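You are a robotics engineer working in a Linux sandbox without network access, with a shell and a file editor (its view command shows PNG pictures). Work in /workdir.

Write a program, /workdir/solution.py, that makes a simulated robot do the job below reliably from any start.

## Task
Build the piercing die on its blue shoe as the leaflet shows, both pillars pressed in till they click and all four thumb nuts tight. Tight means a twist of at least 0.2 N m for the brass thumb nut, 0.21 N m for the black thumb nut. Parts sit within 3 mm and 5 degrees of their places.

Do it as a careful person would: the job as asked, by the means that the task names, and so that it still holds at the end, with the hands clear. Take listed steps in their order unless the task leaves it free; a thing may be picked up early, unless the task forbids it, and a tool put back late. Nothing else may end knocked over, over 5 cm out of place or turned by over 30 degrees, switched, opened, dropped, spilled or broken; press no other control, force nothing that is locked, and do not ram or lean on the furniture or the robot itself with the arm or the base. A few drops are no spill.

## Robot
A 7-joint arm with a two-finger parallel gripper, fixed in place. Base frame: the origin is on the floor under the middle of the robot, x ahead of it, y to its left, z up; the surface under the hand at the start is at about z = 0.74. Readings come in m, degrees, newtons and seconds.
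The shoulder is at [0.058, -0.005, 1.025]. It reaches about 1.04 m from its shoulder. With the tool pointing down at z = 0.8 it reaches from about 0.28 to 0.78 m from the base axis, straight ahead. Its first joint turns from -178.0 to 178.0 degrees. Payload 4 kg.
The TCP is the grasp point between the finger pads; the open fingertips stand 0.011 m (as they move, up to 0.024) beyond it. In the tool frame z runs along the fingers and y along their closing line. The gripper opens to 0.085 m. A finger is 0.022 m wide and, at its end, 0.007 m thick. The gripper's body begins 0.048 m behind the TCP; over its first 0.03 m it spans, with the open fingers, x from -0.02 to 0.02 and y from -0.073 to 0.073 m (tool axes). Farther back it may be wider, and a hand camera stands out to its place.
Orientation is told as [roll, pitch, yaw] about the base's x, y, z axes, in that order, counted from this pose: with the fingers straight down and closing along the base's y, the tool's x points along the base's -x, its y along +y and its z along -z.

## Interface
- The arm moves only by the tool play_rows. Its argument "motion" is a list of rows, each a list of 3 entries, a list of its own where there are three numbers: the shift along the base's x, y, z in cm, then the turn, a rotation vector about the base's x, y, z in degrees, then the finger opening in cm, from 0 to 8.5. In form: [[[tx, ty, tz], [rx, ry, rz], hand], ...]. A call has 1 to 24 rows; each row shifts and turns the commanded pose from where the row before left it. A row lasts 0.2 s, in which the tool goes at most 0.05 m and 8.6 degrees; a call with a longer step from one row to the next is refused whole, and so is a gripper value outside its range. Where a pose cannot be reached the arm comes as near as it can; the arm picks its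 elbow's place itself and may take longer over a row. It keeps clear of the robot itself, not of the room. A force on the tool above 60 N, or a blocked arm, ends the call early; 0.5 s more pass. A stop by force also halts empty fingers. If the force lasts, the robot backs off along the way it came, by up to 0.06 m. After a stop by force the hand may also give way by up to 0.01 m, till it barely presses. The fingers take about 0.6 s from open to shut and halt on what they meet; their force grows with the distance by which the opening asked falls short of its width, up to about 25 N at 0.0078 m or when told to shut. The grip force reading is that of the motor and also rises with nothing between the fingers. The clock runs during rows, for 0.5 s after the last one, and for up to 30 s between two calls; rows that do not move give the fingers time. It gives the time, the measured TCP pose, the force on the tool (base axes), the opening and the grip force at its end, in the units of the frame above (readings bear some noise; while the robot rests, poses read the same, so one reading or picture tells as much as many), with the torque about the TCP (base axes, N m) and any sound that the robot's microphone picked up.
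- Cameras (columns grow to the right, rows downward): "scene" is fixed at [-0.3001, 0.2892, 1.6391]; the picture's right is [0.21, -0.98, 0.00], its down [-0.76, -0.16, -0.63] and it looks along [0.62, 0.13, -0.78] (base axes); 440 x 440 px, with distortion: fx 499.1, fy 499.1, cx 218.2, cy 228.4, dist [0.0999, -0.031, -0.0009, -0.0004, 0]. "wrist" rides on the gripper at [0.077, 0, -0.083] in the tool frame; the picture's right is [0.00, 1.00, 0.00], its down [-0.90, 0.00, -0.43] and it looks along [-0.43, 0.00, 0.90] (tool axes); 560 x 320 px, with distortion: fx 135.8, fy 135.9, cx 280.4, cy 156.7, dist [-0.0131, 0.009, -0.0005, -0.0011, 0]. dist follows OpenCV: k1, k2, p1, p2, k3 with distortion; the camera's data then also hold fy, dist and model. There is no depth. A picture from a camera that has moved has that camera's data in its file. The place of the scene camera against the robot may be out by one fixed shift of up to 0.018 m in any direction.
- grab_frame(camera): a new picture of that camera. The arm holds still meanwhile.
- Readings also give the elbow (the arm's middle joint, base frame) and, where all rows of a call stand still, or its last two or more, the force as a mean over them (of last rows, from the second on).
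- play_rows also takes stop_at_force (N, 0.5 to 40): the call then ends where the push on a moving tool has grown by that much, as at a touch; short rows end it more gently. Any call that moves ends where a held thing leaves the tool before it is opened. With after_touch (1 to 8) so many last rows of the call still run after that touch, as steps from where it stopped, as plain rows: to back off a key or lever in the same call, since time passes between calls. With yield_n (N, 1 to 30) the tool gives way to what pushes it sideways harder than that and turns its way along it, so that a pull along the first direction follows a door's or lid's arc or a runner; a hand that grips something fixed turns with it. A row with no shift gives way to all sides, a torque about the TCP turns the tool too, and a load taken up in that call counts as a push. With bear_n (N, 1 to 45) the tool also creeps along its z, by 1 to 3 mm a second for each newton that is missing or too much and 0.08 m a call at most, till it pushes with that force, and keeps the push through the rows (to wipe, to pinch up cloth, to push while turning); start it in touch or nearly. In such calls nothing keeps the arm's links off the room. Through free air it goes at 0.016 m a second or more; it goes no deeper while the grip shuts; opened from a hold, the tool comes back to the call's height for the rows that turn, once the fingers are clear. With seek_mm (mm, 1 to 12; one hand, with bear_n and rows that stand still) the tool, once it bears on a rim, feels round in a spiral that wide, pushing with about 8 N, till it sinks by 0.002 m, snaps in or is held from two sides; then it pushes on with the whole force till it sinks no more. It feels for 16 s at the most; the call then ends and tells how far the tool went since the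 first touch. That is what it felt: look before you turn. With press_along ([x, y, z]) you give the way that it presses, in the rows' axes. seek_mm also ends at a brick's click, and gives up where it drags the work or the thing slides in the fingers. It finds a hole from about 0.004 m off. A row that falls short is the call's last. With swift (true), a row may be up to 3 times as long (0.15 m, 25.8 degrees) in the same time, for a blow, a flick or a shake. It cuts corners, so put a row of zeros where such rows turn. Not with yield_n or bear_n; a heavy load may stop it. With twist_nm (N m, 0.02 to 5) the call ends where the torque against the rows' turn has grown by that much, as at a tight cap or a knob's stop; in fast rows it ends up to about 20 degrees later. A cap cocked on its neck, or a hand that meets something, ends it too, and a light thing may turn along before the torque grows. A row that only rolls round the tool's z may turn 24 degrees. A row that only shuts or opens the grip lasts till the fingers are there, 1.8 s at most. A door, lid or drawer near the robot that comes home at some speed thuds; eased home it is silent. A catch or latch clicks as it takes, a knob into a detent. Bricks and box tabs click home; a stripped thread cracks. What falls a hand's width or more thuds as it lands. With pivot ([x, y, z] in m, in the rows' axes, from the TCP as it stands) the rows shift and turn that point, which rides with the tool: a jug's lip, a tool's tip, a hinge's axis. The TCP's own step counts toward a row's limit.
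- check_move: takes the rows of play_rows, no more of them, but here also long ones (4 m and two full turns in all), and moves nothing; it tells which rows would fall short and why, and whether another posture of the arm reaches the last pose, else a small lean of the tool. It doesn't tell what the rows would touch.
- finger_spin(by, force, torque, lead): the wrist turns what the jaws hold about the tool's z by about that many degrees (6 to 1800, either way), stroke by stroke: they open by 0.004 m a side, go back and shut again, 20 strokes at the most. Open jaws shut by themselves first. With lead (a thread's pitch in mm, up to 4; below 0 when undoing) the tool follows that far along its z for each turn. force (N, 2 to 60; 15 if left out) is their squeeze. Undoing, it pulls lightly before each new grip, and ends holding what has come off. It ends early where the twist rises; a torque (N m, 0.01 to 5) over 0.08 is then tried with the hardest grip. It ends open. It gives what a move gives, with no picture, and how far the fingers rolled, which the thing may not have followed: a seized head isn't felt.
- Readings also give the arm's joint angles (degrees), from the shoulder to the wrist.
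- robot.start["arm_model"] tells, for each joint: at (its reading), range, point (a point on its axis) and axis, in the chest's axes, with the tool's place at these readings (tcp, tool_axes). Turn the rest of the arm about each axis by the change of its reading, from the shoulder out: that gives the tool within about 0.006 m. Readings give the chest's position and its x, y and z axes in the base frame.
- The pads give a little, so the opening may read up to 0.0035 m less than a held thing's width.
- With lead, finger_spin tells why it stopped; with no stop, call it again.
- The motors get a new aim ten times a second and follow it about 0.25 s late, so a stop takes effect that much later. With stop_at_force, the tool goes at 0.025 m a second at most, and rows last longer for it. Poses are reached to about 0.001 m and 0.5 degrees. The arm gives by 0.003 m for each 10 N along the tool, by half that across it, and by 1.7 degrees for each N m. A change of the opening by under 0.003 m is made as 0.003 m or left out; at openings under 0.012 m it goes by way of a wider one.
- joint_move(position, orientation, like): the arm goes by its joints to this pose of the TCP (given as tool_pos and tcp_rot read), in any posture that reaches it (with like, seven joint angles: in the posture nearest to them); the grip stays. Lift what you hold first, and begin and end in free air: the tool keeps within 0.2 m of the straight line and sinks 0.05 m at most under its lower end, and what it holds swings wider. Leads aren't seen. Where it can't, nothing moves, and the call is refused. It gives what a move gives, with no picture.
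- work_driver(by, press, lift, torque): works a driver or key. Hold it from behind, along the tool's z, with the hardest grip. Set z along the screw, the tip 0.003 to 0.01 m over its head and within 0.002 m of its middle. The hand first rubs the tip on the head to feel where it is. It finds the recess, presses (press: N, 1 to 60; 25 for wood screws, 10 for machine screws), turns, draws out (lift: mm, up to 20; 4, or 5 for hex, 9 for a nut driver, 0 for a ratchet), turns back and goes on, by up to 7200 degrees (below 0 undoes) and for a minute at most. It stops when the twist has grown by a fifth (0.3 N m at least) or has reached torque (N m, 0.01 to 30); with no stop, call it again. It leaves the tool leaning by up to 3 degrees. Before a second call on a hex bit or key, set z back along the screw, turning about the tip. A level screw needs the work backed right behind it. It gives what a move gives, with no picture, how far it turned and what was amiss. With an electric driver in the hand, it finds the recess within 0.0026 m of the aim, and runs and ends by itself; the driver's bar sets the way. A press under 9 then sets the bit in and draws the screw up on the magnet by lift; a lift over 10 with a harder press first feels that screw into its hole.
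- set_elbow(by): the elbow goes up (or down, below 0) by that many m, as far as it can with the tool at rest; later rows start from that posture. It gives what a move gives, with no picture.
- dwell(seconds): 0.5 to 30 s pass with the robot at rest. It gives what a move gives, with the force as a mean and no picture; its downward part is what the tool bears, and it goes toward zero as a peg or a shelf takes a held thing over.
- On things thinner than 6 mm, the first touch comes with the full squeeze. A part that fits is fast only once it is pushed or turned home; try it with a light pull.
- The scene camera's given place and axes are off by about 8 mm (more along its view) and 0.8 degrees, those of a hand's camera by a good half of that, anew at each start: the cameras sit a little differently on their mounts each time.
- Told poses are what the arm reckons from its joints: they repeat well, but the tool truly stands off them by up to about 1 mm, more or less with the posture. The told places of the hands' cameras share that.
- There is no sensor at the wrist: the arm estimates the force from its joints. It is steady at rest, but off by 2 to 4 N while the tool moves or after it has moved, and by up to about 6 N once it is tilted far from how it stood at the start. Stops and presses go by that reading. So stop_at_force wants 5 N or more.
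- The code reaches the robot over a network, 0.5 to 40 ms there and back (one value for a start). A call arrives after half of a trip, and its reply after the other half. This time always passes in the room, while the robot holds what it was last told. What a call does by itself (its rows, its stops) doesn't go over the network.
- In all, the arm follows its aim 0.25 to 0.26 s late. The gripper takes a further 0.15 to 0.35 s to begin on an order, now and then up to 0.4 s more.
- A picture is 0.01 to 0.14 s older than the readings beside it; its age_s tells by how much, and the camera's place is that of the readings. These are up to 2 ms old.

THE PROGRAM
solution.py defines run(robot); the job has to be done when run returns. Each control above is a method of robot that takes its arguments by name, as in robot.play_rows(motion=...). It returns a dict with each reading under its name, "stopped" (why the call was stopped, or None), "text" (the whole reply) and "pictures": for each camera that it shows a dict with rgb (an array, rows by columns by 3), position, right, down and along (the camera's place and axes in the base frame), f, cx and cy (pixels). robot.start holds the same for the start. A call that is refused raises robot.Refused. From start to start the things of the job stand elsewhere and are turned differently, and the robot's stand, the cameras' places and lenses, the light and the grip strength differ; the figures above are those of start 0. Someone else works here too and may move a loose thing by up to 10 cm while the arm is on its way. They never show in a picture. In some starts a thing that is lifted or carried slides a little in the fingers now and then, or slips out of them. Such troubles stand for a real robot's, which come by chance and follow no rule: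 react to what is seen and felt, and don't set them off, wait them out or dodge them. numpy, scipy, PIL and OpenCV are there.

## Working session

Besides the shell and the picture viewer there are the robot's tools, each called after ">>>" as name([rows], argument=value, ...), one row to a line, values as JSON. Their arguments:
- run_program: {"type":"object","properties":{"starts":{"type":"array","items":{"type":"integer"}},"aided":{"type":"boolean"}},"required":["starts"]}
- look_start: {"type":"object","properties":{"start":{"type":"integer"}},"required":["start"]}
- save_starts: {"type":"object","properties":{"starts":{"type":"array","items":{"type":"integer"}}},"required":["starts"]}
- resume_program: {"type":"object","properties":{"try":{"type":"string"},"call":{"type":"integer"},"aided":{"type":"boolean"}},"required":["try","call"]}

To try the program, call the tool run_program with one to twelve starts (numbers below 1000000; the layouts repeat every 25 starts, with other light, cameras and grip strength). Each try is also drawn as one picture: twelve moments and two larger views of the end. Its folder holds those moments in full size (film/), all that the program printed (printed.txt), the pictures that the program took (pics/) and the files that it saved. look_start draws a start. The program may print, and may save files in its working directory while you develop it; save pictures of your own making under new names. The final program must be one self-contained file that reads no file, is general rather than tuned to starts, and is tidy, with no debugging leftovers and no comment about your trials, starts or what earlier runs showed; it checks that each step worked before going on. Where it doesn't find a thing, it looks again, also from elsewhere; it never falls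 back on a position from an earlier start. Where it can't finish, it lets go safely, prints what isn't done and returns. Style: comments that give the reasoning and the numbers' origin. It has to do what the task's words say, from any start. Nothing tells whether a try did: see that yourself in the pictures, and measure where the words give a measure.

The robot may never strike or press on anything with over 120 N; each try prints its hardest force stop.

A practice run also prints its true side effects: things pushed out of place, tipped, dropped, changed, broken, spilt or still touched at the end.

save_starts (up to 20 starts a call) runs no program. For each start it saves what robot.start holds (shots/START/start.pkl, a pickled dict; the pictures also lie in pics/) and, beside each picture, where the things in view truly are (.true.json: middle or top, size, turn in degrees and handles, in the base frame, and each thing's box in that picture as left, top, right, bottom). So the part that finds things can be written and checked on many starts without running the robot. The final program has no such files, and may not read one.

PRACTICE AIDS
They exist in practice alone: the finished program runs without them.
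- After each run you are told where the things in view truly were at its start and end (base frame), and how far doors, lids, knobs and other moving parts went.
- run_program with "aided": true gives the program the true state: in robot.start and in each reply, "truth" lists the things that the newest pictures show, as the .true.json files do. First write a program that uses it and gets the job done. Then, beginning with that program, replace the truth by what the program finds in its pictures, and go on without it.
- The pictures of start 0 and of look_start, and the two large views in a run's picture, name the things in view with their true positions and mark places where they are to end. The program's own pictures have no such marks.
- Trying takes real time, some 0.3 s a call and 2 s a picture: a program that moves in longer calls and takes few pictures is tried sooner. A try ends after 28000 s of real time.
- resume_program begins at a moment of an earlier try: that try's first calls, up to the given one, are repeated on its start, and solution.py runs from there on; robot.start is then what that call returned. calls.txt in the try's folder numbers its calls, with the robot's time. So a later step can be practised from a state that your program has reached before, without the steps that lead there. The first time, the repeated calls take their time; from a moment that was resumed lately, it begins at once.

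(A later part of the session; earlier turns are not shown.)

>>> run_program(starts=[0,1,2,3,4,5,6,7,8,9,11,12])

```text
start 0: the program ran to its end; ended at 251 s after 131 calls; force stops 0; side effects: none; picture: runs/020_start0/film.png
truly, at the start (base frame, m): die spring middle [0.554, 0.414, 0.779], turned 138.0 degrees; die spring middle [0.662, 0.174, 0.779], turned 73.0 degrees; die block middle [0.09, 0.631, 0.76], turned -66.0 degrees; stripper plate middle [0.073, 0.524, 0.758], turned -54.0 degrees; punch holder middle [0.252, 0.308, 0.775], turned -55.0 degrees; shank plate middle [0.48, 0.197, 0.779], turned 15.0 degrees; stop pin middle [0.301, 0.612, 0.785], turned -45.0 degrees; die button middle [0.561, 0.298, 0.76], turned -165.0 degrees; piercing punch middle [0.152, 0.661, 0.785], turned -45.0 degrees; die button middle [0.304, 0.352, 0.76], turned -65.0 degrees; piercing punch middle [0.194, 0.619, 0.785], turned -45.0 degrees; die button middle [0.699, 0.276, 0.76], turned 59.0 degrees; piercing punch middle [0.237, 0.576, 0.785], turned -45.0 degrees; guide pillar middle [0.205, 0.707, 0.825], turned -45.0 degrees; guide pillar middle [0.255, 0.658, 0.825], turned -45.0 degrees; brass thumb nut middle [0.556, 0.062, 0.759], turned 163.0 degrees
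truly, at the end (base frame, m): die spring middle [0.559, 0.34, 0.779], turned 136.0 degrees; die spring middle [0.662, 0.174, 0.779], turned 73.0 degrees; die block middle [0.386, 0.414, 0.782], turned -45.0 degrees; stripper plate middle [0.073, 0.524, 0.758], turned -54.0 degrees; punch holder middle [0.252, 0.308, 0.775], turned -55.0 degrees; shank plate middle [0.48, 0.197, 0.779], turned 15.0 degrees; stop pin middle [0.408, 0.436, 0.777], turned -89.0 degrees; die button middle [0.561, 0.298, 0.76], turned -166.0 degrees; piercing punch middle [0.152, 0.661, 0.785], turned -45.0 degrees; die button middle [0.304, 0.352, 0.76], turned -65.0 degrees; piercing punch middle [0.194, 0.619, 0.785], turned -45.0 degrees; die button middle [0.699, 0.276, 0.76], turned 59.0 degrees; piercing punch middle [0.237, 0.576, 0.785], turned -45.0 degrees; guide pillar middle [0.205, 0.707, 0.825], turned -45.0 degrees; guide pillar middle [0.255, 0.658, 0.825], turned -45.0 degrees; brass thumb nut middle [0.557, 0.062, 0.759], turned 163.0 degrees
1 built

start 1: the program ran to its end; ended at 233 s after 126 calls; force stops 0; side effects: none; picture: runs/020_start1/film.png
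truly, at the start (base frame, m): die spring middle [0.426, 0.242, 0.779], turned -126.0 degrees; die spring middle [0.67, 0.293, 0.779], turned -33.0 degrees; die block middle [0.134, 0.525, 0.76], turned -77.0 degrees; stripper plate middle [0.045, 0.461, 0.758], turned -64.0 degrees; punch holder middle [0.274, 0.274, 0.775], turned 121.0 degrees; shank plate middle [0.441, 0.1, 0.779], turned 121.0 degrees; stop pin middle [0.301, 0.612, 0.785], turned -45.0 degrees; die button middle [0.54, 0.409, 0.76], turned -73.0 degrees; piercing punch middle [0.152, 0.661, 0.785], turned -45.0 degrees; die button middle [0.712, 0.209, 0.76], turned -10.0 degrees; piercing punch middle [0.194, 0.619, 0.785], turned -45.0 degrees; die button middle [0.571, 0.186, 0.76], turned 168.0 degrees; piercing punch middle [0.237, 0.576, 0.785], turned -45.0 degrees; guide pillar middle [0.205, 0.707, 0.825], turned -45.0 degrees; guide pillar middle [0.255, 0.658, 0.825], turned -45.0 degrees; brass thumb nut middle [0.529, 0.048, 0.759], turned 93.0 degrees
truly, at the end (base frame, m): die spring middle [0.426, 0.242, 0.779], turned -126.0 degrees; die spring middle [0.67, 0.293, 0.779], turned -33.0 degrees; die block middle [0.386, 0.414, 0.782], turned -45.0 degrees; stripper plate middle [0.045, 0.461, 0.758], turned -64.0 degrees; punch holder middle [0.274, 0.274, 0.775], turned 121.0 degrees; shank plate middle [0.441, 0.1, 0.779], turned 121.0 degrees; stop pin middle [0.408, 0.436, 0.777], turned -89.0 degrees; die button middle [0.54, 0.409, 0.76], turned -73.0 degrees; piercing punch middle [0.152, 0.661, 0.785], turned -45.0 degrees; die button middle [0.712, 0.209, 0.76], turned -10.0 degrees; piercing punch middle [0.194, 0.619, 0.785], turned -45.0 degrees; die button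 middle [0.571, 0.186, 0.76], turned 168.0 degrees; piercing punch middle [0.237, 0.576, 0.785], turned -45.0 degrees; guide pillar middle [0.205, 0.707, 0.825], turned -45.0 degrees; guide pillar middle [0.255, 0.658, 0.825], turned -45.0 degrees; brass thumb nut middle [0.529, 0.048, 0.759], turned 93.0 degrees
1 built

start 2: the program ran to its end; ended at 1448 s after 717 calls; force stops 0; side effects: none; picture: runs/020_start2/film.png
truly, at the start (base frame, m): die spring middle [0.583, 0.143, 0.779], turned 48.0 degrees; die spring middle [0.813, 0.314, 0.755], turned -50.0 degrees; die block middle [0.165, 0.491, 0.76], turned 4.0 degrees; stripper plate middle [0.203, 0.669, 0.755], turned 67.0 degrees; punch holder middle [0.411, 0.315, 0.775], turned 134.0 degrees; shank plate middle [0.569, 0.067, 0.779], turned -45.0 degrees; stop pin middle [0.407, 0.576, 0.785], turned -45.0 degrees; die button middle [0.347, 0.25, 0.76], turned -167.0 degrees; piercing punch middle [0.258, 0.626, 0.785], turned -45.0 degrees; die button middle [0.467, 0.116, 0.76], turned -127.0 degrees; piercing punch middle [0.301, 0.583, 0.785], turned -45.0 degrees; die button middle [0.678, 0.344, 0.76], turned 1.0 degrees; piercing punch middle [0.343, 0.541, 0.785], turned -45.0 degrees; guide pillar middle [0.311, 0.672, 0.825], turned -45.0 degrees; guide pillar middle [0.361, 0.622, 0.825], turned -45.0 degrees; brass thumb nut middle [0.658, 0.389, 0.759], turned 153.0 degrees
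truly, at the end (base frame, m): die spring middle [0.421, 0.45, 0.807], turned 80.0 degrees; die spring middle [0.563, 0.308, 0.807], turned -100.0 degrees; die block middle [0.491, 0.379, 0.782], turned -45.0 degrees; stripper plate middle [0.491, 0.379, 0.796], turned -45.0 degrees; punch holder middle [0.492, 0.379, 0.857], turned 135.0 degrees; shank plate middle [0.565, 0.516, 0.767], turned -105.0 degrees; piercing punch middle [0.491, 0.379, 0.829], turned -147.0 degrees; piercing punch middle [0.51, 0.361, 0.829], turned -154.0 degrees; piercing punch middle [0.473, 0.398, 0.829], turned -127.0 degrees; guide pillar middle [0.421, 0.449, 0.818], turned -76.0 degrees; guide pillar middle [0.562, 0.308, 0.818], turned -74.0 degrees; brass thumb nut middle [0.527, 0.343, 0.81], turned -121.0 degrees; brass thumb nut middle [0.456, 0.414, 0.81], turned 94.0 degrees; black thumb nut middle [0.605, 0.517, 0.747], turned 66.0 degrees; black thumb nut middle [0.795, 0.204, 0.759], turned -49.0 degrees; die shoe middle [0.492, 0.379, 0.781], turned -45.0 degrees
16 built

start 3: the program ran to its end; ended at 343 s after 178 calls; force stops 0; side effects: none; picture: runs/020_start3/film.png
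truly, at the start (base frame, m): die spring middle [0.501, -0.261, 0.779], turned -37.0 degrees; die spring middle [0.609, -0.225, 0.779], turned 43.0 degrees; die block middle [0.347, 0.221, 0.76], turned -164.0 degrees; stripper plate middle [0.329, 0.131, 0.758], turned -4.0 degrees; punch holder middle [0.355, -0.08, 0.775], turned -90.0 degrees; shank plate middle [0.35, -0.355, 0.779], turned -90.0 degrees; stop pin middle [0.595, 0.12, 0.785], turned -90.0 degrees; die button middle [0.611, -0.087, 0.76], turned 102.0 degrees; piercing punch middle [0.525, 0.26, 0.785], turned -90.0 degrees; die button middle [0.648, -0.163, 0.76], turned 127.0 degrees; piercing punch middle [0.525, 0.2, 0.785], turned -90.0 degrees; die button middle [0.352, -0.227, 0.76], turned -72.0 degrees; piercing punch middle [0.525, 0.14, 0.785], turned -90.0 degrees; guide pillar middle [0.595, 0.255, 0.825], turned -90.0 degrees; guide pillar middle [0.595, 0.185, 0.825], turned -90.0 degrees; brass thumb nut middle [0.305, -0.243, 0.759], turned 9.0 degrees
truly, at the end (base frame, m): die spring middle [0.501, -0.261, 0.779], turned -37.0 degrees; die spring middle [0.609, -0.225, 0.779], turned 43.0 degrees; die block middle [0.515, -0.08, 0.782], turned 90.0 degrees; stripper plate middle [0.329, 0.131, 0.758], turned -4.0 degrees; punch holder middle [0.355, -0.08, 0.775], turned -90.0 degrees; shank plate middle [0.35, -0.355, 0.779], turned -90.0 degrees; stop pin middle [0.547, -0.08, 0.777], turned -149.0 degrees; die button middle [0.515, -0.054, 0.782], turned 50.0 degrees; piercing punch middle [0.525, 0.26, 0.785], turned -90.0 degrees; die button middle [0.514, -0.08, 0.793], turned 107.0 degrees; piercing punch middle [0.525, 0.2, 0.785], turned -90.0 degrees; die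 button middle [0.513, -0.105, 0.793], turned -69.0 degrees; piercing punch middle [0.525, 0.14, 0.785], turned -90.0 degrees; guide pillar middle [0.595, 0.255, 0.825], turned -90.0 degrees; guide pillar middle [0.595, 0.185, 0.825], turned -90.0 degrees; brass thumb nut middle [0.305, -0.243, 0.759], turned 9.0 degrees
4 built

start 4: the program ran to its end; ended at 1157 s after 612 calls; force stops 0; side effects: none; picture: runs/020_start4/film.png
truly, at the start (base frame, m): die spring middle [0.628, -0.123, 0.779], turned 90.0 degrees; die spring middle [0.627, -0.247, 0.779], turned 17.0 degrees; die block middle [0.369, 0.084, 0.76], turned 84.0 degrees; stripper plate middle [0.33, 0.221, 0.758], turned -160.0 degrees; punch holder middle [0.385, -0.2, 0.775], turned 75.0 degrees; shank plate middle [0.35, -0.405, 0.779], turned -90.0 degrees; stop pin middle [0.595, 0.07, 0.785], turned -90.0 degrees; die button middle [0.512, -0.282, 0.76], turned -13.0 degrees; piercing punch middle [0.525, 0.21, 0.785], turned -90.0 degrees; die button middle [0.545, -0.401, 0.76], turned -45.0 degrees; piercing punch middle [0.525, 0.15, 0.785], turned -90.0 degrees; die button middle [0.458, -0.366, 0.76], turned -127.0 degrees; piercing punch middle [0.525, 0.09, 0.785], turned -90.0 degrees; guide pillar middle [0.595, 0.205, 0.825], turned -90.0 degrees; guide pillar middle [0.595, 0.135, 0.825], turned -90.0 degrees; brass thumb nut middle [0.281, -0.421, 0.759], turned -69.0 degrees
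truly, at the end (base frame, m): die spring middle [0.524, -0.014, 0.807], turned 108.0 degrees; die spring middle [0.527, -0.215, 0.807], turned 18.0 degrees; die block middle [0.526, -0.114, 0.782], turned -89.0 degrees; stripper plate middle [0.526, -0.114, 0.796], turned 91.0 degrees; punch holder middle [0.525, -0.115, 0.857], turned 91.0 degrees; shank plate middle [0.526, -0.115, 0.88], turned -89.0 degrees; guide pillar middle [0.527, -0.214, 0.818], turned -134.0 degrees; guide pillar middle [0.524, -0.014, 0.818], turned -104.0 degrees; black thumb nut middle [0.619, -0.432, 0.759], turned 84.0 degrees; black thumb nut middle [0.57, -0.484, 0.759], turned -77.0 degrees; die shoe middle [0.525, -0.114, 0.781], turned -89.0 degrees; die parts board middle [0.465, -0.13, 0.761], turned -90.0 degrees; piercing die leaflet middle [0.795, -0.157, 0.873], turned -95.0 degrees
16 built

start 5: the program ran to its end; ended at 1218 s after 634 calls; force stops 0; side effects: none; picture: runs/020_start5/film.png
truly, at the start (base frame, m): die spring middle [0.571, -0.398, 0.779], turned -76.0 degrees; die spring middle [0.367, -0.294, 0.779], turned -71.0 degrees; die block middle [0.408, 0.087, 0.76], turned -2.0 degrees; stripper plate middle [0.369, 0.2, 0.758], turned -91.0 degrees; punch holder middle [0.348, -0.14, 0.775], turned 87.0 degrees; shank plate middle [0.35, -0.405, 0.779], turned -90.0 degrees; stop pin middle [0.595, 0.07, 0.785], turned -90.0 degrees; die button middle [0.464, -0.372, 0.76], turned -126.0 degrees; piercing punch middle [0.525, 0.21, 0.785], turned -90.0 degrees; die button middle [0.586, -0.446, 0.76], turned 126.0 degrees; piercing punch middle [0.525, 0.15, 0.785], turned -90.0 degrees; die button middle [0.667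, -0.372, 0.748], turned 87.0 degrees; piercing punch middle [0.525, 0.09, 0.785], turned -90.0 degrees; guide pillar middle [0.595, 0.205, 0.825], turned -90.0 degrees; guide pillar middle [0.595, 0.135, 0.825], turned -90.0 degrees; brass thumb nut middle [0.629, -0.31, 0.759], turned -112.0 degrees
truly, at the end (base frame, m): die spring middle [0.527, -0.215, 0.807], turned -65.0 degrees; die spring middle [0.525, -0.014, 0.807], turned -26.0 degrees; die block middle [0.526, -0.114, 0.782], turned -89.0 degrees; stripper plate middle [0.525, -0.115, 0.796], turned 91.0 degrees; punch holder middle [0.526, -0.115, 0.857], turned 91.0 degrees; shank plate middle [0.526, -0.116, 0.88], turned -89.0 degrees; guide pillar middle [0.527, -0.215, 0.818], turned -134.0 degrees; guide pillar middle [0.524, -0.015, 0.818], turned -104.0 degrees; brass thumb nut middle [0.525, -0.065, 0.81], turned -26.0 degrees; brass thumb nut middle [0.526, -0.165, 0.81], turned -133.0 degrees; black thumb nut middle [0.54, -0.463, 0.759], turned 15.0 degrees; black thumb nut middle [0.628, -0.256, 0.759], turned 13.0 degrees; die shoe middle [0.525, -0.115, 0.781], turned -89.0 degrees; die parts board middle [0.465, -0.13, 0.761], turned -90.0 degrees; piercing die leaflet middle [0.788, -0.144, 0.873], turned -89.0 degrees
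16 built

start 6: the program ran to its end; ended at 1286 s after 663 calls; force stops 0; side effects: none; picture: runs/020_start6/film.png
truly, at the start (base frame, m): die spring middle [0.464, -0.49, 0.779], turned -124.0 degrees; die spring middle [0.689, -0.408, 0.755], turned 89.0 degrees; die block middle [0.463, 0.085, 0.76], turned 80.0 degrees; stripper plate middle [0.521, 0.268, 0.758], turned -165.0 degrees; punch holder middle [0.355, -0.083, 0.775], turned -76.0 degrees; shank plate middle [0.291, -0.403, 0.779], turned -85.0 degrees; stop pin middle [0.595, 0.07, 0.785], turned -90.0 degrees; die button middle [0.518, -0.381, 0.76], turned -143.0 degrees; piercing punch middle [0.525, 0.21, 0.785], turned -90.0 degrees; die button middle [0.613, -0.193, 0.76], turned -41.0 degrees; piercing punch middle [0.525, 0.15, 0.785], turned -90.0 degrees; die button middle [0.365, -0.447, 0.76], turned 37.0 degrees; piercing punch middle [0.525, 0.09, 0.785], turned -90.0 degrees; guide pillar middle [0.595, 0.205, 0.825], turned -90.0 degrees; guide pillar middle [0.595, 0.135, 0.825], turned -90.0 degrees; brass thumb nut middle [0.301, -0.236, 0.759], turned 9.0 degrees
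truly, at the end (base frame, m): die spring middle [0.514, -0.03, 0.807], turned -79.0 degrees; die spring middle [0.514, -0.23, 0.807], turned 48.0 degrees; die block middle [0.515, -0.129, 0.782], turned -90.0 degrees; stripper plate middle [0.515, -0.129, 0.796], turned 90.0 degrees; punch holder middle [0.515, -0.129, 0.857], turned -90.0 degrees; shank plate middle [0.515, -0.129, 0.88], turned -90.0 degrees; guide pillar middle [0.515, -0.23, 0.818], turned -135.0 degrees; guide pillar middle [0.515, -0.03, 0.818], turned -104.0 degrees; black thumb nut middle [0.397, -0.344, 0.759], turned -117.0 degrees; black thumb nut middle [0.607, -0.288, 0.759], turned 49.0 degrees; die shoe middle [0.515, -0.13, 0.781], turned -90.0 degrees; die parts board middle [0.466, -0.129, 0.761], turned -90.0 degrees; piercing die leaflet middle [0.793, -0.118, 0.873], turned -86.0 degrees
17 built

start 7: the program ran to its end; ended at 1313 s after 673 calls; force stops 0; side effects: none; picture: runs/020_start7/film.png
truly, at the start (base frame, m): die spring middle [0.768, 0.288, 0.779], turned 156.0 degrees; die spring middle [0.585, 0.418, 0.779], turned -97.0 degrees; die block middle [0.059, 0.601, 0.76], turned 74.0 degrees; stripper plate middle [0.117, 0.444, 0.758], turned -63.0 degrees; punch holder middle [0.308, 0.336, 0.775], turned -45.0 degrees; shank plate middle [0.523, 0.099, 0.779], turned 138.0 degrees; stop pin middle [0.336, 0.647, 0.785], turned -45.0 degrees; die button middle [0.272, 0.464, 0.76], turned -19.0 degrees; piercing punch middle [0.187, 0.696, 0.785], turned -45.0 degrees; die button middle [0.438, 0.315, 0.76], turned 167.0 degrees; piercing punch middle [0.23, 0.654, 0.785], turned -45.0 degrees; die button middle [0.524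, 0.265, 0.76], turned 32.0 degrees; piercing punch middle [0.272, 0.612, 0.785], turned -45.0 degrees; guide pillar middle [0.24, 0.742, 0.825], turned -45.0 degrees; guide pillar middle [0.29, 0.693, 0.825], turned -45.0 degrees; brass thumb nut middle [0.45, 0.204, 0.759], turned 156.0 degrees
truly, at the end (base frame, m): die spring middle [0.47, 0.384, 0.807], turned 178.0 degrees; die spring middle [0.329, 0.526, 0.807], turned -69.0 degrees; die block middle [0.4, 0.455, 0.782], turned 135.0 degrees; stripper plate middle [0.4, 0.456, 0.796], turned -45.0 degrees; punch holder middle [0.4, 0.455, 0.857], turned -45.0 degrees; shank plate middle [0.401, 0.455, 0.88], turned -46.0 degrees; guide pillar middle [0.47, 0.384, 0.818], turned -76.0 degrees; guide pillar middle [0.33, 0.526, 0.818], turned -61.0 degrees; black thumb nut middle [0.635, 0.331, 0.759], turned 126.0 degrees; black thumb nut middle [0.315, 0.233, 0.759], turned -22.0 degrees; die shoe middle [0.4, 0.455, 0.781], turned -45.0 degrees; die parts board middle [0.385, 0.414, 0.761], turned -45.0 degrees
16 built

start 8: the program ran to its end; ended at 109 s after 42 calls; force stops 0; side effects: none; picture: runs/020_start8/film.png
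truly, at the start (base frame, m): die spring middle [0.559, -0.28, 0.779], turned 19.0 degrees; die spring middle [0.641, -0.232, 0.779], turned -3.0 degrees; die block middle [0.347, 0.25, 0.76], turned 175.0 degrees; stripper plate middle [0.44, 0.367, 0.758], turned 5.0 degrees; punch holder middle [0.332, 0.061, 0.775], turned 94.0 degrees; shank plate middle [0.384, -0.317, 0.779], turned 100.0 degrees; stop pin middle [0.595, 0.17, 0.785], turned -90.0 degrees; die button middle [0.664, -0.332, 0.748], turned 90.0 degrees; piercing punch middle [0.525, 0.31, 0.785], turned -90.0 degrees; die button middle [0.528, -0.224, 0.76], turned -175.0 degrees; piercing punch middle [0.525, 0.25, 0.785], turned -90.0 degrees; die button middle [0.413, -0.079, 0.76], turned -90.0 degrees; piercing punch middle [0.525, 0.19, 0.785], turned -90.0 degrees; guide pillar middle [0.595, 0.305, 0.825], turned -90.0 degrees; guide pillar middle [0.595, 0.235, 0.825], turned -90.0 degrees; brass thumb nut middle [0.459, 0.127, 0.759], turned 129.0 degrees
truly, at the end (base frame, m): die spring middle [0.559, -0.28, 0.779], turned 19.0 degrees; die spring middle [0.641, -0.232, 0.779], turned -3.0 degrees; die block middle [0.347, 0.25, 0.76], turned 175.0 degrees; stripper plate middle [0.44, 0.367, 0.758], turned 5.0 degrees; punch holder middle [0.332, 0.061, 0.775], turned 94.0 degrees; shank plate middle [0.384, -0.317, 0.779], turned 100.0 degrees; stop pin middle [0.595, 0.17, 0.785], turned -90.0 degrees; die button middle [0.664, -0.332, 0.748], turned 90.0 degrees; piercing punch middle [0.525, 0.31, 0.785], turned -90.0 degrees; die button middle [0.528, -0.224, 0.76], turned -175.0 degrees; piercing punch middle [0.525, 0.25, 0.785], turned -90.0 degrees; die button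 middle [0.413, -0.079, 0.76], turned -90.0 degrees; piercing punch middle [0.525, 0.19, 0.785], turned -90.0 degrees; guide pillar middle [0.595, 0.305, 0.825], turned -90.0 degrees; guide pillar middle [0.595, 0.235, 0.825], turned -90.0 degrees; brass thumb nut middle [0.459, 0.127, 0.759], turned 129.0 degrees
0 built

start 9: the program ran to its end; ended at 470 s after 248 calls; force stops 0; side effects: none; picture: runs/020_start9/film.png
truly, at the start (base frame, m): die spring middle [0.565, -0.477, 0.779], turned -22.0 degrees; die spring middle [0.64, -0.141, 0.779], turned -76.0 degrees; die block middle [0.431, 0.072, 0.76], turned 17.0 degrees; stripper plate middle [0.324, 0.184, 0.758], turned -146.0 degrees; punch holder middle [0.355, -0.13, 0.775], turned -90.0 degrees; shank plate middle [0.397, -0.412, 0.779], turned -26.0 degrees; stop pin middle [0.595, 0.07, 0.785], turned -90.0 degrees; die button middle [0.495, -0.437, 0.76], turned 106.0 degrees; piercing punch middle [0.525, 0.21, 0.785], turned -90.0 degrees; die button middle [0.402, -0.331, 0.76], turned -165.0 degrees; piercing punch middle [0.525, 0.15, 0.785], turned -90.0 degrees; die button middle [0.398, -0.497, 0.76], turned -27.0 degrees; piercing punch middle [0.525, 0.09, 0.785], turned -90.0 degrees; guide pillar middle [0.595, 0.205, 0.825], turned -90.0 degrees; guide pillar middle [0.595, 0.135, 0.825], turned -90.0 degrees; brass thumb nut middle [0.497, -0.478, 0.759], turned 110.0 degrees
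truly, at the end (base frame, m): die spring middle [0.565, -0.477, 0.779], turned -22.0 degrees; die spring middle [0.64, -0.141, 0.779], turned -76.0 degrees; die block middle [0.515, -0.129, 0.782], turned -90.0 degrees; stripper plate middle [0.324, 0.184, 0.758], turned -146.0 degrees; punch holder middle [0.355, -0.13, 0.775], turned -90.0 degrees; shank plate middle [0.397, -0.412, 0.779], turned -26.0 degrees; stop pin middle [0.547, -0.13, 0.777], turned -150.0 degrees; die button middle [0.516, -0.103, 0.782], turned 82.0 degrees; piercing punch middle [0.525, 0.21, 0.785], turned -90.0 degrees; die button middle [0.515, -0.129, 0.782], turned -129.0 degrees; piercing punch middle [0.525, 0.15, 0.785], turned -90.0 degrees; die button middle [0.515, -0.155, 0.793], turned -25.0 degrees; piercing punch middle [0.525, 0.09, 0.785], turned -90.0 degrees; guide pillar middle [0.595, 0.205, 0.825], turned -90.0 degrees; guide pillar middle [0.595, 0.135, 0.825], turned -90.0 degrees; brass thumb nut middle [0.497, -0.478, 0.759], turned 110.0 degrees
4 built

start 11: the program ran to its end; ended at 1223 s after 648 calls; force stops 0; side effects: none; picture: runs/020_start11/film.png
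truly, at the start (base frame, m): die spring middle [0.428, -0.124, 0.779], turned 90.0 degrees; die spring middle [0.535, -0.193, 0.779], turned -67.0 degrees; die block middle [0.423, 0.422, 0.76], turned 174.0 degrees; stripper plate middle [0.308, 0.329, 0.758], turned 85.0 degrees; punch holder middle [0.367, 0.091, 0.775], turned -93.0 degrees; shank plate middle [0.424, -0.283, 0.779], turned 5.0 degrees; stop pin middle [0.595, 0.27, 0.785], turned -90.0 degrees; die button middle [0.619, 0.115, 0.76], turned 100.0 degrees; piercing punch middle [0.525, 0.41, 0.785], turned -90.0 degrees; die button middle [0.434, -0.072, 0.76], turned 151.0 degrees; piercing punch middle [0.525, 0.35, 0.785], turned -90.0 degrees; die button middle [0.301, -0.234, 0.76], turned 83.0 degrees; piercing punch middle [0.525, 0.29, 0.785], turned -90.0 degrees; guide pillar middle [0.595, 0.405, 0.825], turned -90.0 degrees; guide pillar middle [0.595, 0.335, 0.825], turned -90.0 degrees; brass thumb nut middle [0.661, -0.281, 0.75], turned -111.0 degrees
truly, at the end (base frame, m): die spring middle [0.502, 0.198, 0.807], turned 120.0 degrees; die spring middle [0.502, -0.002, 0.807], turned -50.0 degrees; die block middle [0.502, 0.098, 0.782], turned -90.0 degrees; stripper plate middle [0.502, 0.098, 0.796], turned 90.0 degrees; punch holder middle [0.503, 0.098, 0.857], turned -90.0 degrees; shank plate middle [0.503, 0.098, 0.88], turned 90.0 degrees; guide pillar middle [0.502, -0.002, 0.818], turned -123.0 degrees; guide pillar middle [0.502, 0.198, 0.818], turned -105.0 degrees; brass thumb nut middle [0.502, 0.048, 0.81], turned 106.0 degrees; brass thumb nut middle [0.502, 0.148, 0.81], turned 51.0 degrees; black thumb nut middle [0.422, -0.193, 0.759], turned -136.0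 degrees; black thumb nut middle [0.557, -0.285, 0.759], turned 105.0 degrees; die shoe middle [0.502, 0.098, 0.781], turned -90.0 degrees; die parts board middle [0.465, 0.07, 0.761], turned -90.0 degrees; piercing die leaflet middle [0.768, 0.035, 0.873], turned -89.0 degrees
16 built

start 12: the program ran to its end; ended at 1179 s after 525 calls; force stops 0; side effects: none; picture: runs/020_start12/film.png
truly, at the start (base frame, m): die spring middle [0.584, 0.385, 0.779], turned 179.0 degrees; die spring middle [0.73, 0.269, 0.779], turned -10.0 degrees; die block middle [0.173, 0.59, 0.76], turned -45.0 degrees; stripper plate middle [0.059, 0.563, 0.758], turned 119.0 degrees; punch holder middle [0.313, 0.296, 0.775], turned -66.0 degrees; shank plate middle [0.537, 0.077, 0.779], turned -127.0 degrees; stop pin middle [0.336, 0.647, 0.785], turned -45.0 degrees; die button middle [0.592, 0.313, 0.76], turned -83.0 degrees; piercing punch middle [0.187, 0.697, 0.785], turned -45.0 degrees; die button middle [0.457, 0.173, 0.76], turned 32.0 degrees; piercing punch middle [0.23, 0.654, 0.785], turned -45.0 degrees; die button middle [0.526, 0.164, 0.76], turned 134.0 degrees; piercing punch middle [0.272, 0.612, 0.785], turned -45.0 degrees; guide pillar middle [0.24, 0.742, 0.825], turned -45.0 degrees; guide pillar middle [0.29, 0.693, 0.825], turned -45.0 degrees; brass thumb nut middle [0.167, 0.375, 0.759], turned -79.0 degrees
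truly, at the end (base frame, m): die spring middle [0.584, 0.385, 0.779], turned 179.0 degrees; die spring middle [0.73, 0.269, 0.779], turned -10.0 degrees; die block middle [0.422, 0.449, 0.782], turned -45.0 degrees; stripper plate middle [0.421, 0.449, 0.796], turned 135.0 degrees; punch holder middle [0.313, 0.296, 0.775], turned -66.0 degrees; shank plate middle [0.537, 0.077, 0.779], turned -127.0 degrees; stop pin middle [0.443, 0.472, 0.777], turned -90.0 degrees; piercing punch middle [0.188, 0.697, 0.785], turned -45.0 degrees; piercing punch middle [0.23, 0.654, 0.785], turned -45.0 degrees; piercing punch middle [0.272, 0.612, 0.785], turned -45.0 degrees; guide pillar middle [0.431, 0.623, 0.762], turned -42.0 degrees; guide pillar middle [0.35, 0.52, 0.818], turned -61.0 degrees; brass thumb nut middle [0.385, 0.484, 0.81], turned 58.0 degrees; brass thumb nut middle [0.456, 0.414, 0.81], turned 106.0 degrees; black thumb nut middle [0.634, 0.175, 0.759], turned 117.0 degrees; black thumb nut middle [0.68, 0.362, 0.759], turned 134.0 degrees
8 built
```

```bash
cd /workdir/runs; for s in 0 1 2 3 4 5 6 7 8 9 11 12; do echo "#### $s"; grep -e TROUBLE -e Error -e Stopped -e '   < ' -e SLID -e 'seek' 020_start$s/log.txt | grep -v snap | cut -c1-230 | head -14; done; tail -12 020_start0/log.txt
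```

```text
#### 0
196 [93|27|217] TROUBLE the arm was held up (out of reach)
205 [98|27|221] TROUBLE the arm was held up (out of reach)
213 [103|27|227] TROUBLE the arm was held up (out of reach)
220 [108|27|231] TROUBLE the arm was held up (out of reach)
228 [113|27|235] TROUBLE the arm was held up (out of reach)
235 [118|27|240] TROUBLE the arm was held up (out of reach)
242 [123|27|245] TROUBLE the arm was held up (out of reach)
248 [127|27|248] Stopped: die block: the arm was held up (out of reach). Not fitted: die block, die button, die button, die button, stripper plate, brass thumb nut, brass thumb nut, guide pillar, guide pillar, die spring, die spri
#### 1
177 [88|24|182] TROUBLE the arm was held up (out of reach)
187 [93|24|187] TROUBLE the arm was held up (out of reach)
194 [98|24|192] TROUBLE the arm was held up (out of reach)
202 [103|24|196] TROUBLE the arm was held up (out of reach)
209 [108|24|201] TROUBLE the arm was held up (out of reach)
217 [113|24|206] TROUBLE the arm was held up (out of reach)
224 [118|24|211] TROUBLE the arm was held up (out of reach)
229 [122|24|213] Stopped: die block: the arm was held up (out of reach). Not fitted: die block, die button, die button, die button, stripper plate, brass thumb nut, brass thumb nut, guide pillar, guide pillar, die spring, die spri
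#### 2
188 [79|28|220]    seek: time: 206.3 | tool_pos: [0.5149, 0.4013, 0.8059] | tcp_rot: [-0.1, 0.9, -135.2] | wrist_force: [-2.4, -0.6, 6.2] | mean force: [-1.49, -2.59, 6.0] | torque: [0.08, -0.37, 0.01] | width: 0.0137 | grip_force
206 [79|28|220] seek 0.4 [ 0.1 -0.4] None
263 [118|36|282]    seek: time: 265.6 | tool_pos: [0.474, 0.3973, 0.8144] | tcp_rot: [0.1, -0.1, 165.1] | wrist_force: [-2.3, -1.5, -2.6] | mean force: [-2.41, -3.4, 5.66] | torque: [0.04, -0.36, 0.07] | width: 0.0151 | grip_force
266 [118|36|282] seek 9.1 [ 0.4 -0.2] stopped in row 3: it sank and bears again, or is held from two sides; the commanded pose is now the measured one
332 [169|47|346]    < play_rows None stopped in row 2: the held thing left the tool; the commanded pose is now the measured one
333 [169|47|346] TROUBLE the arm was held up (stopped in row 2: the held thing left the tool; the commanded pose is now the measured one)
400 [204|60|393]    < play_rows None stopped in row 6: the held thing left the tool; the commanded pose is now the measured one
402 [204|60|393] TROUBLE the arm was held up (stopped in row 6: the held thing left the tool; the commanded pose is now the measured one)
504 [261|77|469]    < play_rows thud stopped in row 7: the held thing left the tool; the commanded pose is now the measured one
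506 [261|77|469] TROUBLE the arm was held up (stopped in row 7: the held thing left the tool; the commanded pose is now the measured one)
703 [355|91|684]    < play_rows thud stopped in row 8: the held thing left the tool; the commanded pose is now the measured one
705 [355|91|684] TROUBLE the arm was held up (stopped in row 8: the held thing left the tool; the commanded pose is now the measured one)
774 [392|102|749] TROUBLE its thread does not catch
1022 [507|114|997] TROUBLE the arm was held up (out of reach)
#### 3
142 [72|23|179]    seek: time: 160.4 | tool_pos: [0.5149, -0.1011, 0.798] | tcp_rot: [0.0, -1.6, 89.3] | wrist_force: [-1.7, -3.6, -1.2] | mean force: [-1.71, -2.11, 0.83] | torque: [0.18, -0.2, 0.34] | width: 0.044 | grip_force: 
160 [72|23|179] seek -0.3 [ 0.3 -0.9] None
183 [90|27|215]    seek: time: 189.1 | tool_pos: [0.5161, -0.0543, 0.8144] | tcp_rot: [0.2, 0.6, 120.2] | wrist_force: [0.2, -0.3, -0.4] | mean force: [-2.22, -2.82, 6.49] | torque: [-0.1, -0.19, 0.24] | width: 0.0152 | grip_force
189 [90|27|215] seek 8.2 [ 1.2 -2.8] stopped in row 3: it sank and bears again, or is held from two sides; the commanded pose is now the measured one
211 [108|31|253]    seek: time: 218.6 | tool_pos: [0.5187, -0.0802, 0.8198] | tcp_rot: [0.1, 1.1, 165.2] | wrist_force: [-1.5, -0.1, -0.3] | mean force: [0.11, -1.32, 6.4] | torque: [-0.17, -0.24, -0.01] | width: 0.016 | grip_forc
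219 [108|31|253] seek 13.7 [ 6.1 -1.9] stopped in row 3: it sank and bears again, or is held from two sides; the commanded pose is now the measured one
219 [109|31|297]    seek: time: 235.7 | tool_pos: [0.52, -0.0838, 0.8169] | tcp_rot: [0.2, 1.2, 163.7] | wrist_force: [-5.0, -3.0, 9.4] | mean force: [-1.28, 0.81, 6.06] | torque: [-0.33, -0.15, 0.04] | width: 0.0152 | grip_force:
236 [109|31|297] seek 10.8 [ 7.4 -5.5] None
256 [123|35|314] slide 0.44 0.37 [-3.  0.  7.] SLID
287 [140|36|349] TROUBLE it is not home
296 [145|36|353] TROUBLE the arm was held up (out of reach)
304 [150|36|357] TROUBLE the arm was held up (out of reach)
312 [155|36|361] TROUBLE the arm was held up (out of reach)
319 [160|36|365] TROUBLE the arm was held up (out of reach)
#### 4
341 [190|46|371] TROUBLE its thread does not catch
531 [273|53|595] TROUBLE its thread does not catch
978 [523|93|1047]    < play_rows None stopped in row 15: the held thing left the tool; the commanded pose is now the measured one
981 [523|93|1047] TROUBLE the arm was held up (stopped in row 15: the held thing left the tool; the commanded pose is now the measured one)
1148 [608|132|1168] Stopped: no shank plate is to be seen. Not fitted: shank plate, black thumb nut, black thumb nut.
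#### 5
214 [101|27|219] TROUBLE the arm was held up (out of reach)
258 [127|33|304]    seek: time: 275.1 | tool_pos: [0.515, -0.1036, 0.8141] | tcp_rot: [-0.1, 0.6, 118.9] | wrist_force: [3.0, -3.3, 8.2] | mean force: [-0.28, -2.55, 7.76] | torque: [0.17, 0.35, 0.03] | width: 0.0156 | grip_force:
275 [127|33|304] seek 7.8 [-0.7 -0.4] None
397 [203|50|404] slide 0.47 0.3 [-3.  0. 10.] SLID
402 [208|50|450]    seek: time: 420.7 | tool_pos: [0.5149, -0.1477, 0.8243] | tcp_rot: [0.1, -5.0, 90.4] | wrist_force: [3.2, 2.6, 3.1] | mean force: [1.62, 0.78, 3.88] | torque: [0.25, 0.31, -0.3] | width: 0.0361 | grip_force: 41
421 [208|50|450] seek -1.2 [-0.1  0.5] None
1064 [557|100|1102]    < play_rows None stopped in row 15: the held thing left the tool; the commanded pose is now the measured one
1068 [557|100|1102] TROUBLE the arm was held up (stopped in row 15: the held thing left the tool; the commanded pose is now the measured one)
1209 [630|133|1219] Stopped: no shank plate is to be seen. Not fitted: shank plate, black thumb nut, black thumb nut.
#### 6
165 [73|27|163] TROUBLE it is no longer where it was
422 [227|60|398] TROUBLE it is not home
474 [255|66|452] TROUBLE its thread does not catch
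667 [346|73|684] TROUBLE its thread does not catch
956 [488|92|963] slide 0.55 0.48 [-3.  0.  6.] SLID
961 [493|92|987]    seek: time: 974.6 | tool_pos: [0.5249, -0.2234, 0.8504] | tcp_rot: [0.4, -43.6, -149.8] | wrist_force: [-1.5, -2.2, 0.9] | mean force: [-1.67, -2.02, 4.11] | torque: [0.39, -0.42, -0.01] | width: 0.0321 | grip_
975 [493|92|987] seek 16.3 [-5.2 -2.4] None
1092 [571|108|1108]    seek: time: 1109.0 | tool_pos: [0.5148, -0.1541, 0.929] | tcp_rot: [-0.3, 0.0, 120.7] | wrist_force: [0.7, -0.8, 7.4] | mean force: [0.82, -0.59, 8.01] | torque: [0.08, -0.12, 0.07] | width: 0.0127 | grip_fo
1109 [571|108|1108] seek 53.0 [-0.5  0.4] None
1109 [572|108|1142]    seek: time: 1127.0 | tool_pos: [0.5146, -0.1567, 0.8767] | tcp_rot: [-0.8, -0.5, 120.0] | wrist_force: [-0.1, 1.3, 2.4] | mean force: [1.06, -0.08, 6.94] | torque: [-0.16, -0.25, 0.16] | width: 0.0124 | grip
1127 [572|108|1142] seek 0.7 [-0.7 -2.2] stopped in row 3: it sank and bears again, or is held from two sides; the commanded pose is now the measured one
1212 [620|117|1250] slide 0.5 0.34 [2. 0. 3.] SLID
1213 [621|117|1251] TROUBLE the arm was held up (out of reach)
1238 [630|117|1269] TROUBLE the arm was held up (out of reach)
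#### 7
222 [104|30|259] TROUBLE the arm was held up (out of reach)
307 [162|43|326]    < play_rows thud stopped in row 7: the held thing left the tool; the commanded pose is now the measured one
309 [162|43|326] TROUBLE the arm was held up (stopped in row 7: the held thing left the tool; the commanded pose is now the measured one)
434 [239|62|445] TROUBLE its thread does not catch
624 [322|69|663]    < play_rows None stopped in row 8: the held thing left the tool; the commanded pose is now the measured one
626 [322|69|663] TROUBLE its thread does not catch
835 [411|77|903] TROUBLE the arm was held up (out of reach)
1161 [597|112|1163]    < play_rows None stopped in row 16: the held thing left the tool; the commanded pose is now the measured one
1165 [597|112|1163] TROUBLE the arm was held up (stopped in row 16: the held thing left the tool; the commanded pose is now the measured one)
1303 [669|145|1257] Stopped: no shank plate is to be seen. Not fitted: shank plate, black thumb nut, black thumb nut.
#### 8
102 [38|16|110] Stopped: the arm was held up (out of reach). Not fitted: stop pin, die block, die button, die button, die button, stripper plate, brass thumb nut, brass thumb nut, guide pillar, guide pillar, die spring, die spring
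#### 9
166 [79|26|189]    seek: time: 171.8 | tool_pos: [0.5146, -0.1516, 0.7983] | tcp_rot: [-0.1, 0.8, 89.8] | wrist_force: [2.0, 2.0, -4.8] | mean force: [1.06, 0.97, -0.94] | torque: [-0.47, 0.4, 0.13] | width: 0.0441 | grip_force: 2
172 [79|26|189] seek 0.0 [-0.  -1.4] stopped in row 3: it sank and bears again, or is held from two sides; the commanded pose is now the measured one
233 [124|36|251] TROUBLE it is no longer where it was
290 [155|47|291] slide 0.44 0.37 [-3. -0.  7.] SLID
322 [172|48|327] TROUBLE it is not home
463 [244|81|415] Stopped: no die button is to be seen. Not fitted: die button, stripper plate, brass thumb nut, brass thumb nut, guide pillar, guide pillar, die spring, die spring, punch holder, piercing punch, piercing punch, pie
#### 11
303 [170|40|310] TROUBLE it is not home
360 [199|46|372] TROUBLE its thread does not catch
1051 [564|95|1074]    < play_rows None stopped in row 17: the held thing left the tool; the commanded pose is now the measured one
1056 [564|95|1074] TROUBLE the arm was held up (stopped in row 17: the held thing left the tool; the commanded pose is now the measured one)
1214 [644|131|1193] Stopped: no shank plate is to be seen. Not fitted: shank plate, black thumb nut, black thumb nut.
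#### 12
212 [106|30|287]    seek: time: 229.3 | tool_pos: [0.4032, 0.469, 0.8145] | tcp_rot: [0.3, 0.2, -75.3] | wrist_force: [-1.1, -0.3, 5.9] | mean force: [-2.94, -1.33, 6.97] | torque: [0.15, -0.19, 0.0] | width: 0.0152 | grip_force: 
229 [106|30|287] seek 6.7 [0. 0.] None
285 [146|38|397]    seek: time: 302.4 | tool_pos: [0.4401, 0.4312, 0.8143] | tcp_rot: [0.5, 0.5, -75.8] | wrist_force: [-0.8, 3.2, 5.9] | mean force: [-2.39, 0.09, 8.78] | torque: [-0.01, -0.1, 0.08] | width: 0.0152 | grip_force: 
302 [146|38|397] seek 7.5 [-0.1  0.5] None
559 [268|50|742]    < play_rows None stopped in row 8: the held thing left the tool; the commanded pose is now the measured one
561 [268|50|742] TROUBLE its thread does not catch
785 [365|58|988] TROUBLE the arm was held up (out of reach)
866 [400|71|1046] TROUBLE the arm was held up (out of reach)
962 [438|86|1119] TROUBLE the fingers met something on the way down
1171 [521|122|1278] Stopped: no guide pillar is to be seen. Not fitted: guide pillar, guide pillar, die spring, die spring, punch holder, piercing punch, piercing punch, piercing punch, shank plate, black thumb nut, black thumb nu
171 [81|26|183] down -0.0 [-0.2  0.2] [-1.  3. -3.] stopped in row 6: the force on the tool changed by as much as was asked; the commanded pose now lies on the row's line, as far along as the tool got
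175 [85|27|187] aim [-0.4 -0.  -0.1] -0.01 0.86 [np.float64(0.0)]
175 [85|27|187] seated 0.67 [0.5 0.  2. ] 0.0
196 [93|27|217] TROUBLE the arm was held up (out of reach)
205 [98|27|221] TROUBLE the arm was held up (out of reach)
213 [103|27|227] TROUBLE the arm was held up (out of reach)
220 [108|27|231] TROUBLE the arm was held up (out of reach)
228 [113|27|235] TROUBLE the arm was held up (out of reach)
235 [118|27|240] TROUBLE the arm was held up (out of reach)
242 [123|27|245] TROUBLE the arm was held up (out of reach)
248 [127|27|248] Stopped: die block: the arm was held up (out of reach). Not fitted: die block, die button, die button, die button, stripper plate, brass thumb nut, brass thumb nut, guide pillar, guide pillar, die spring, die spring, punch holder, piercing punch, piercing punch, piercing punch, shank plate, black thumb nut, black thumb nut.
251 [131|27|250] END
```

```bash
cd /workdir; wc -l dev/src/*; ls runs | tail -20
```

```text
  103 dev/src/a_head.py
  152 dev/src/b_arm.py
  190 dev/src/c_view.py
  206 dev/src/d_shapes.py
  163 dev/src/e_fit.py
  265 dev/src/f_find.py
  111 dev/src/g_world.py
  215 dev/src/h_plan.py
  138 dev/src/i_scout.py
  349 dev/src/j_job.py
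 1892 total
016_start5
016_start6
017_start1
017_start10
017_start4
017_start6
018_start10
019_start10
020_start0
020_start1
020_start11
020_start12
020_start2
020_start3
020_start4
020_start5
020_start6
020_start7
020_start8
020_start9
```

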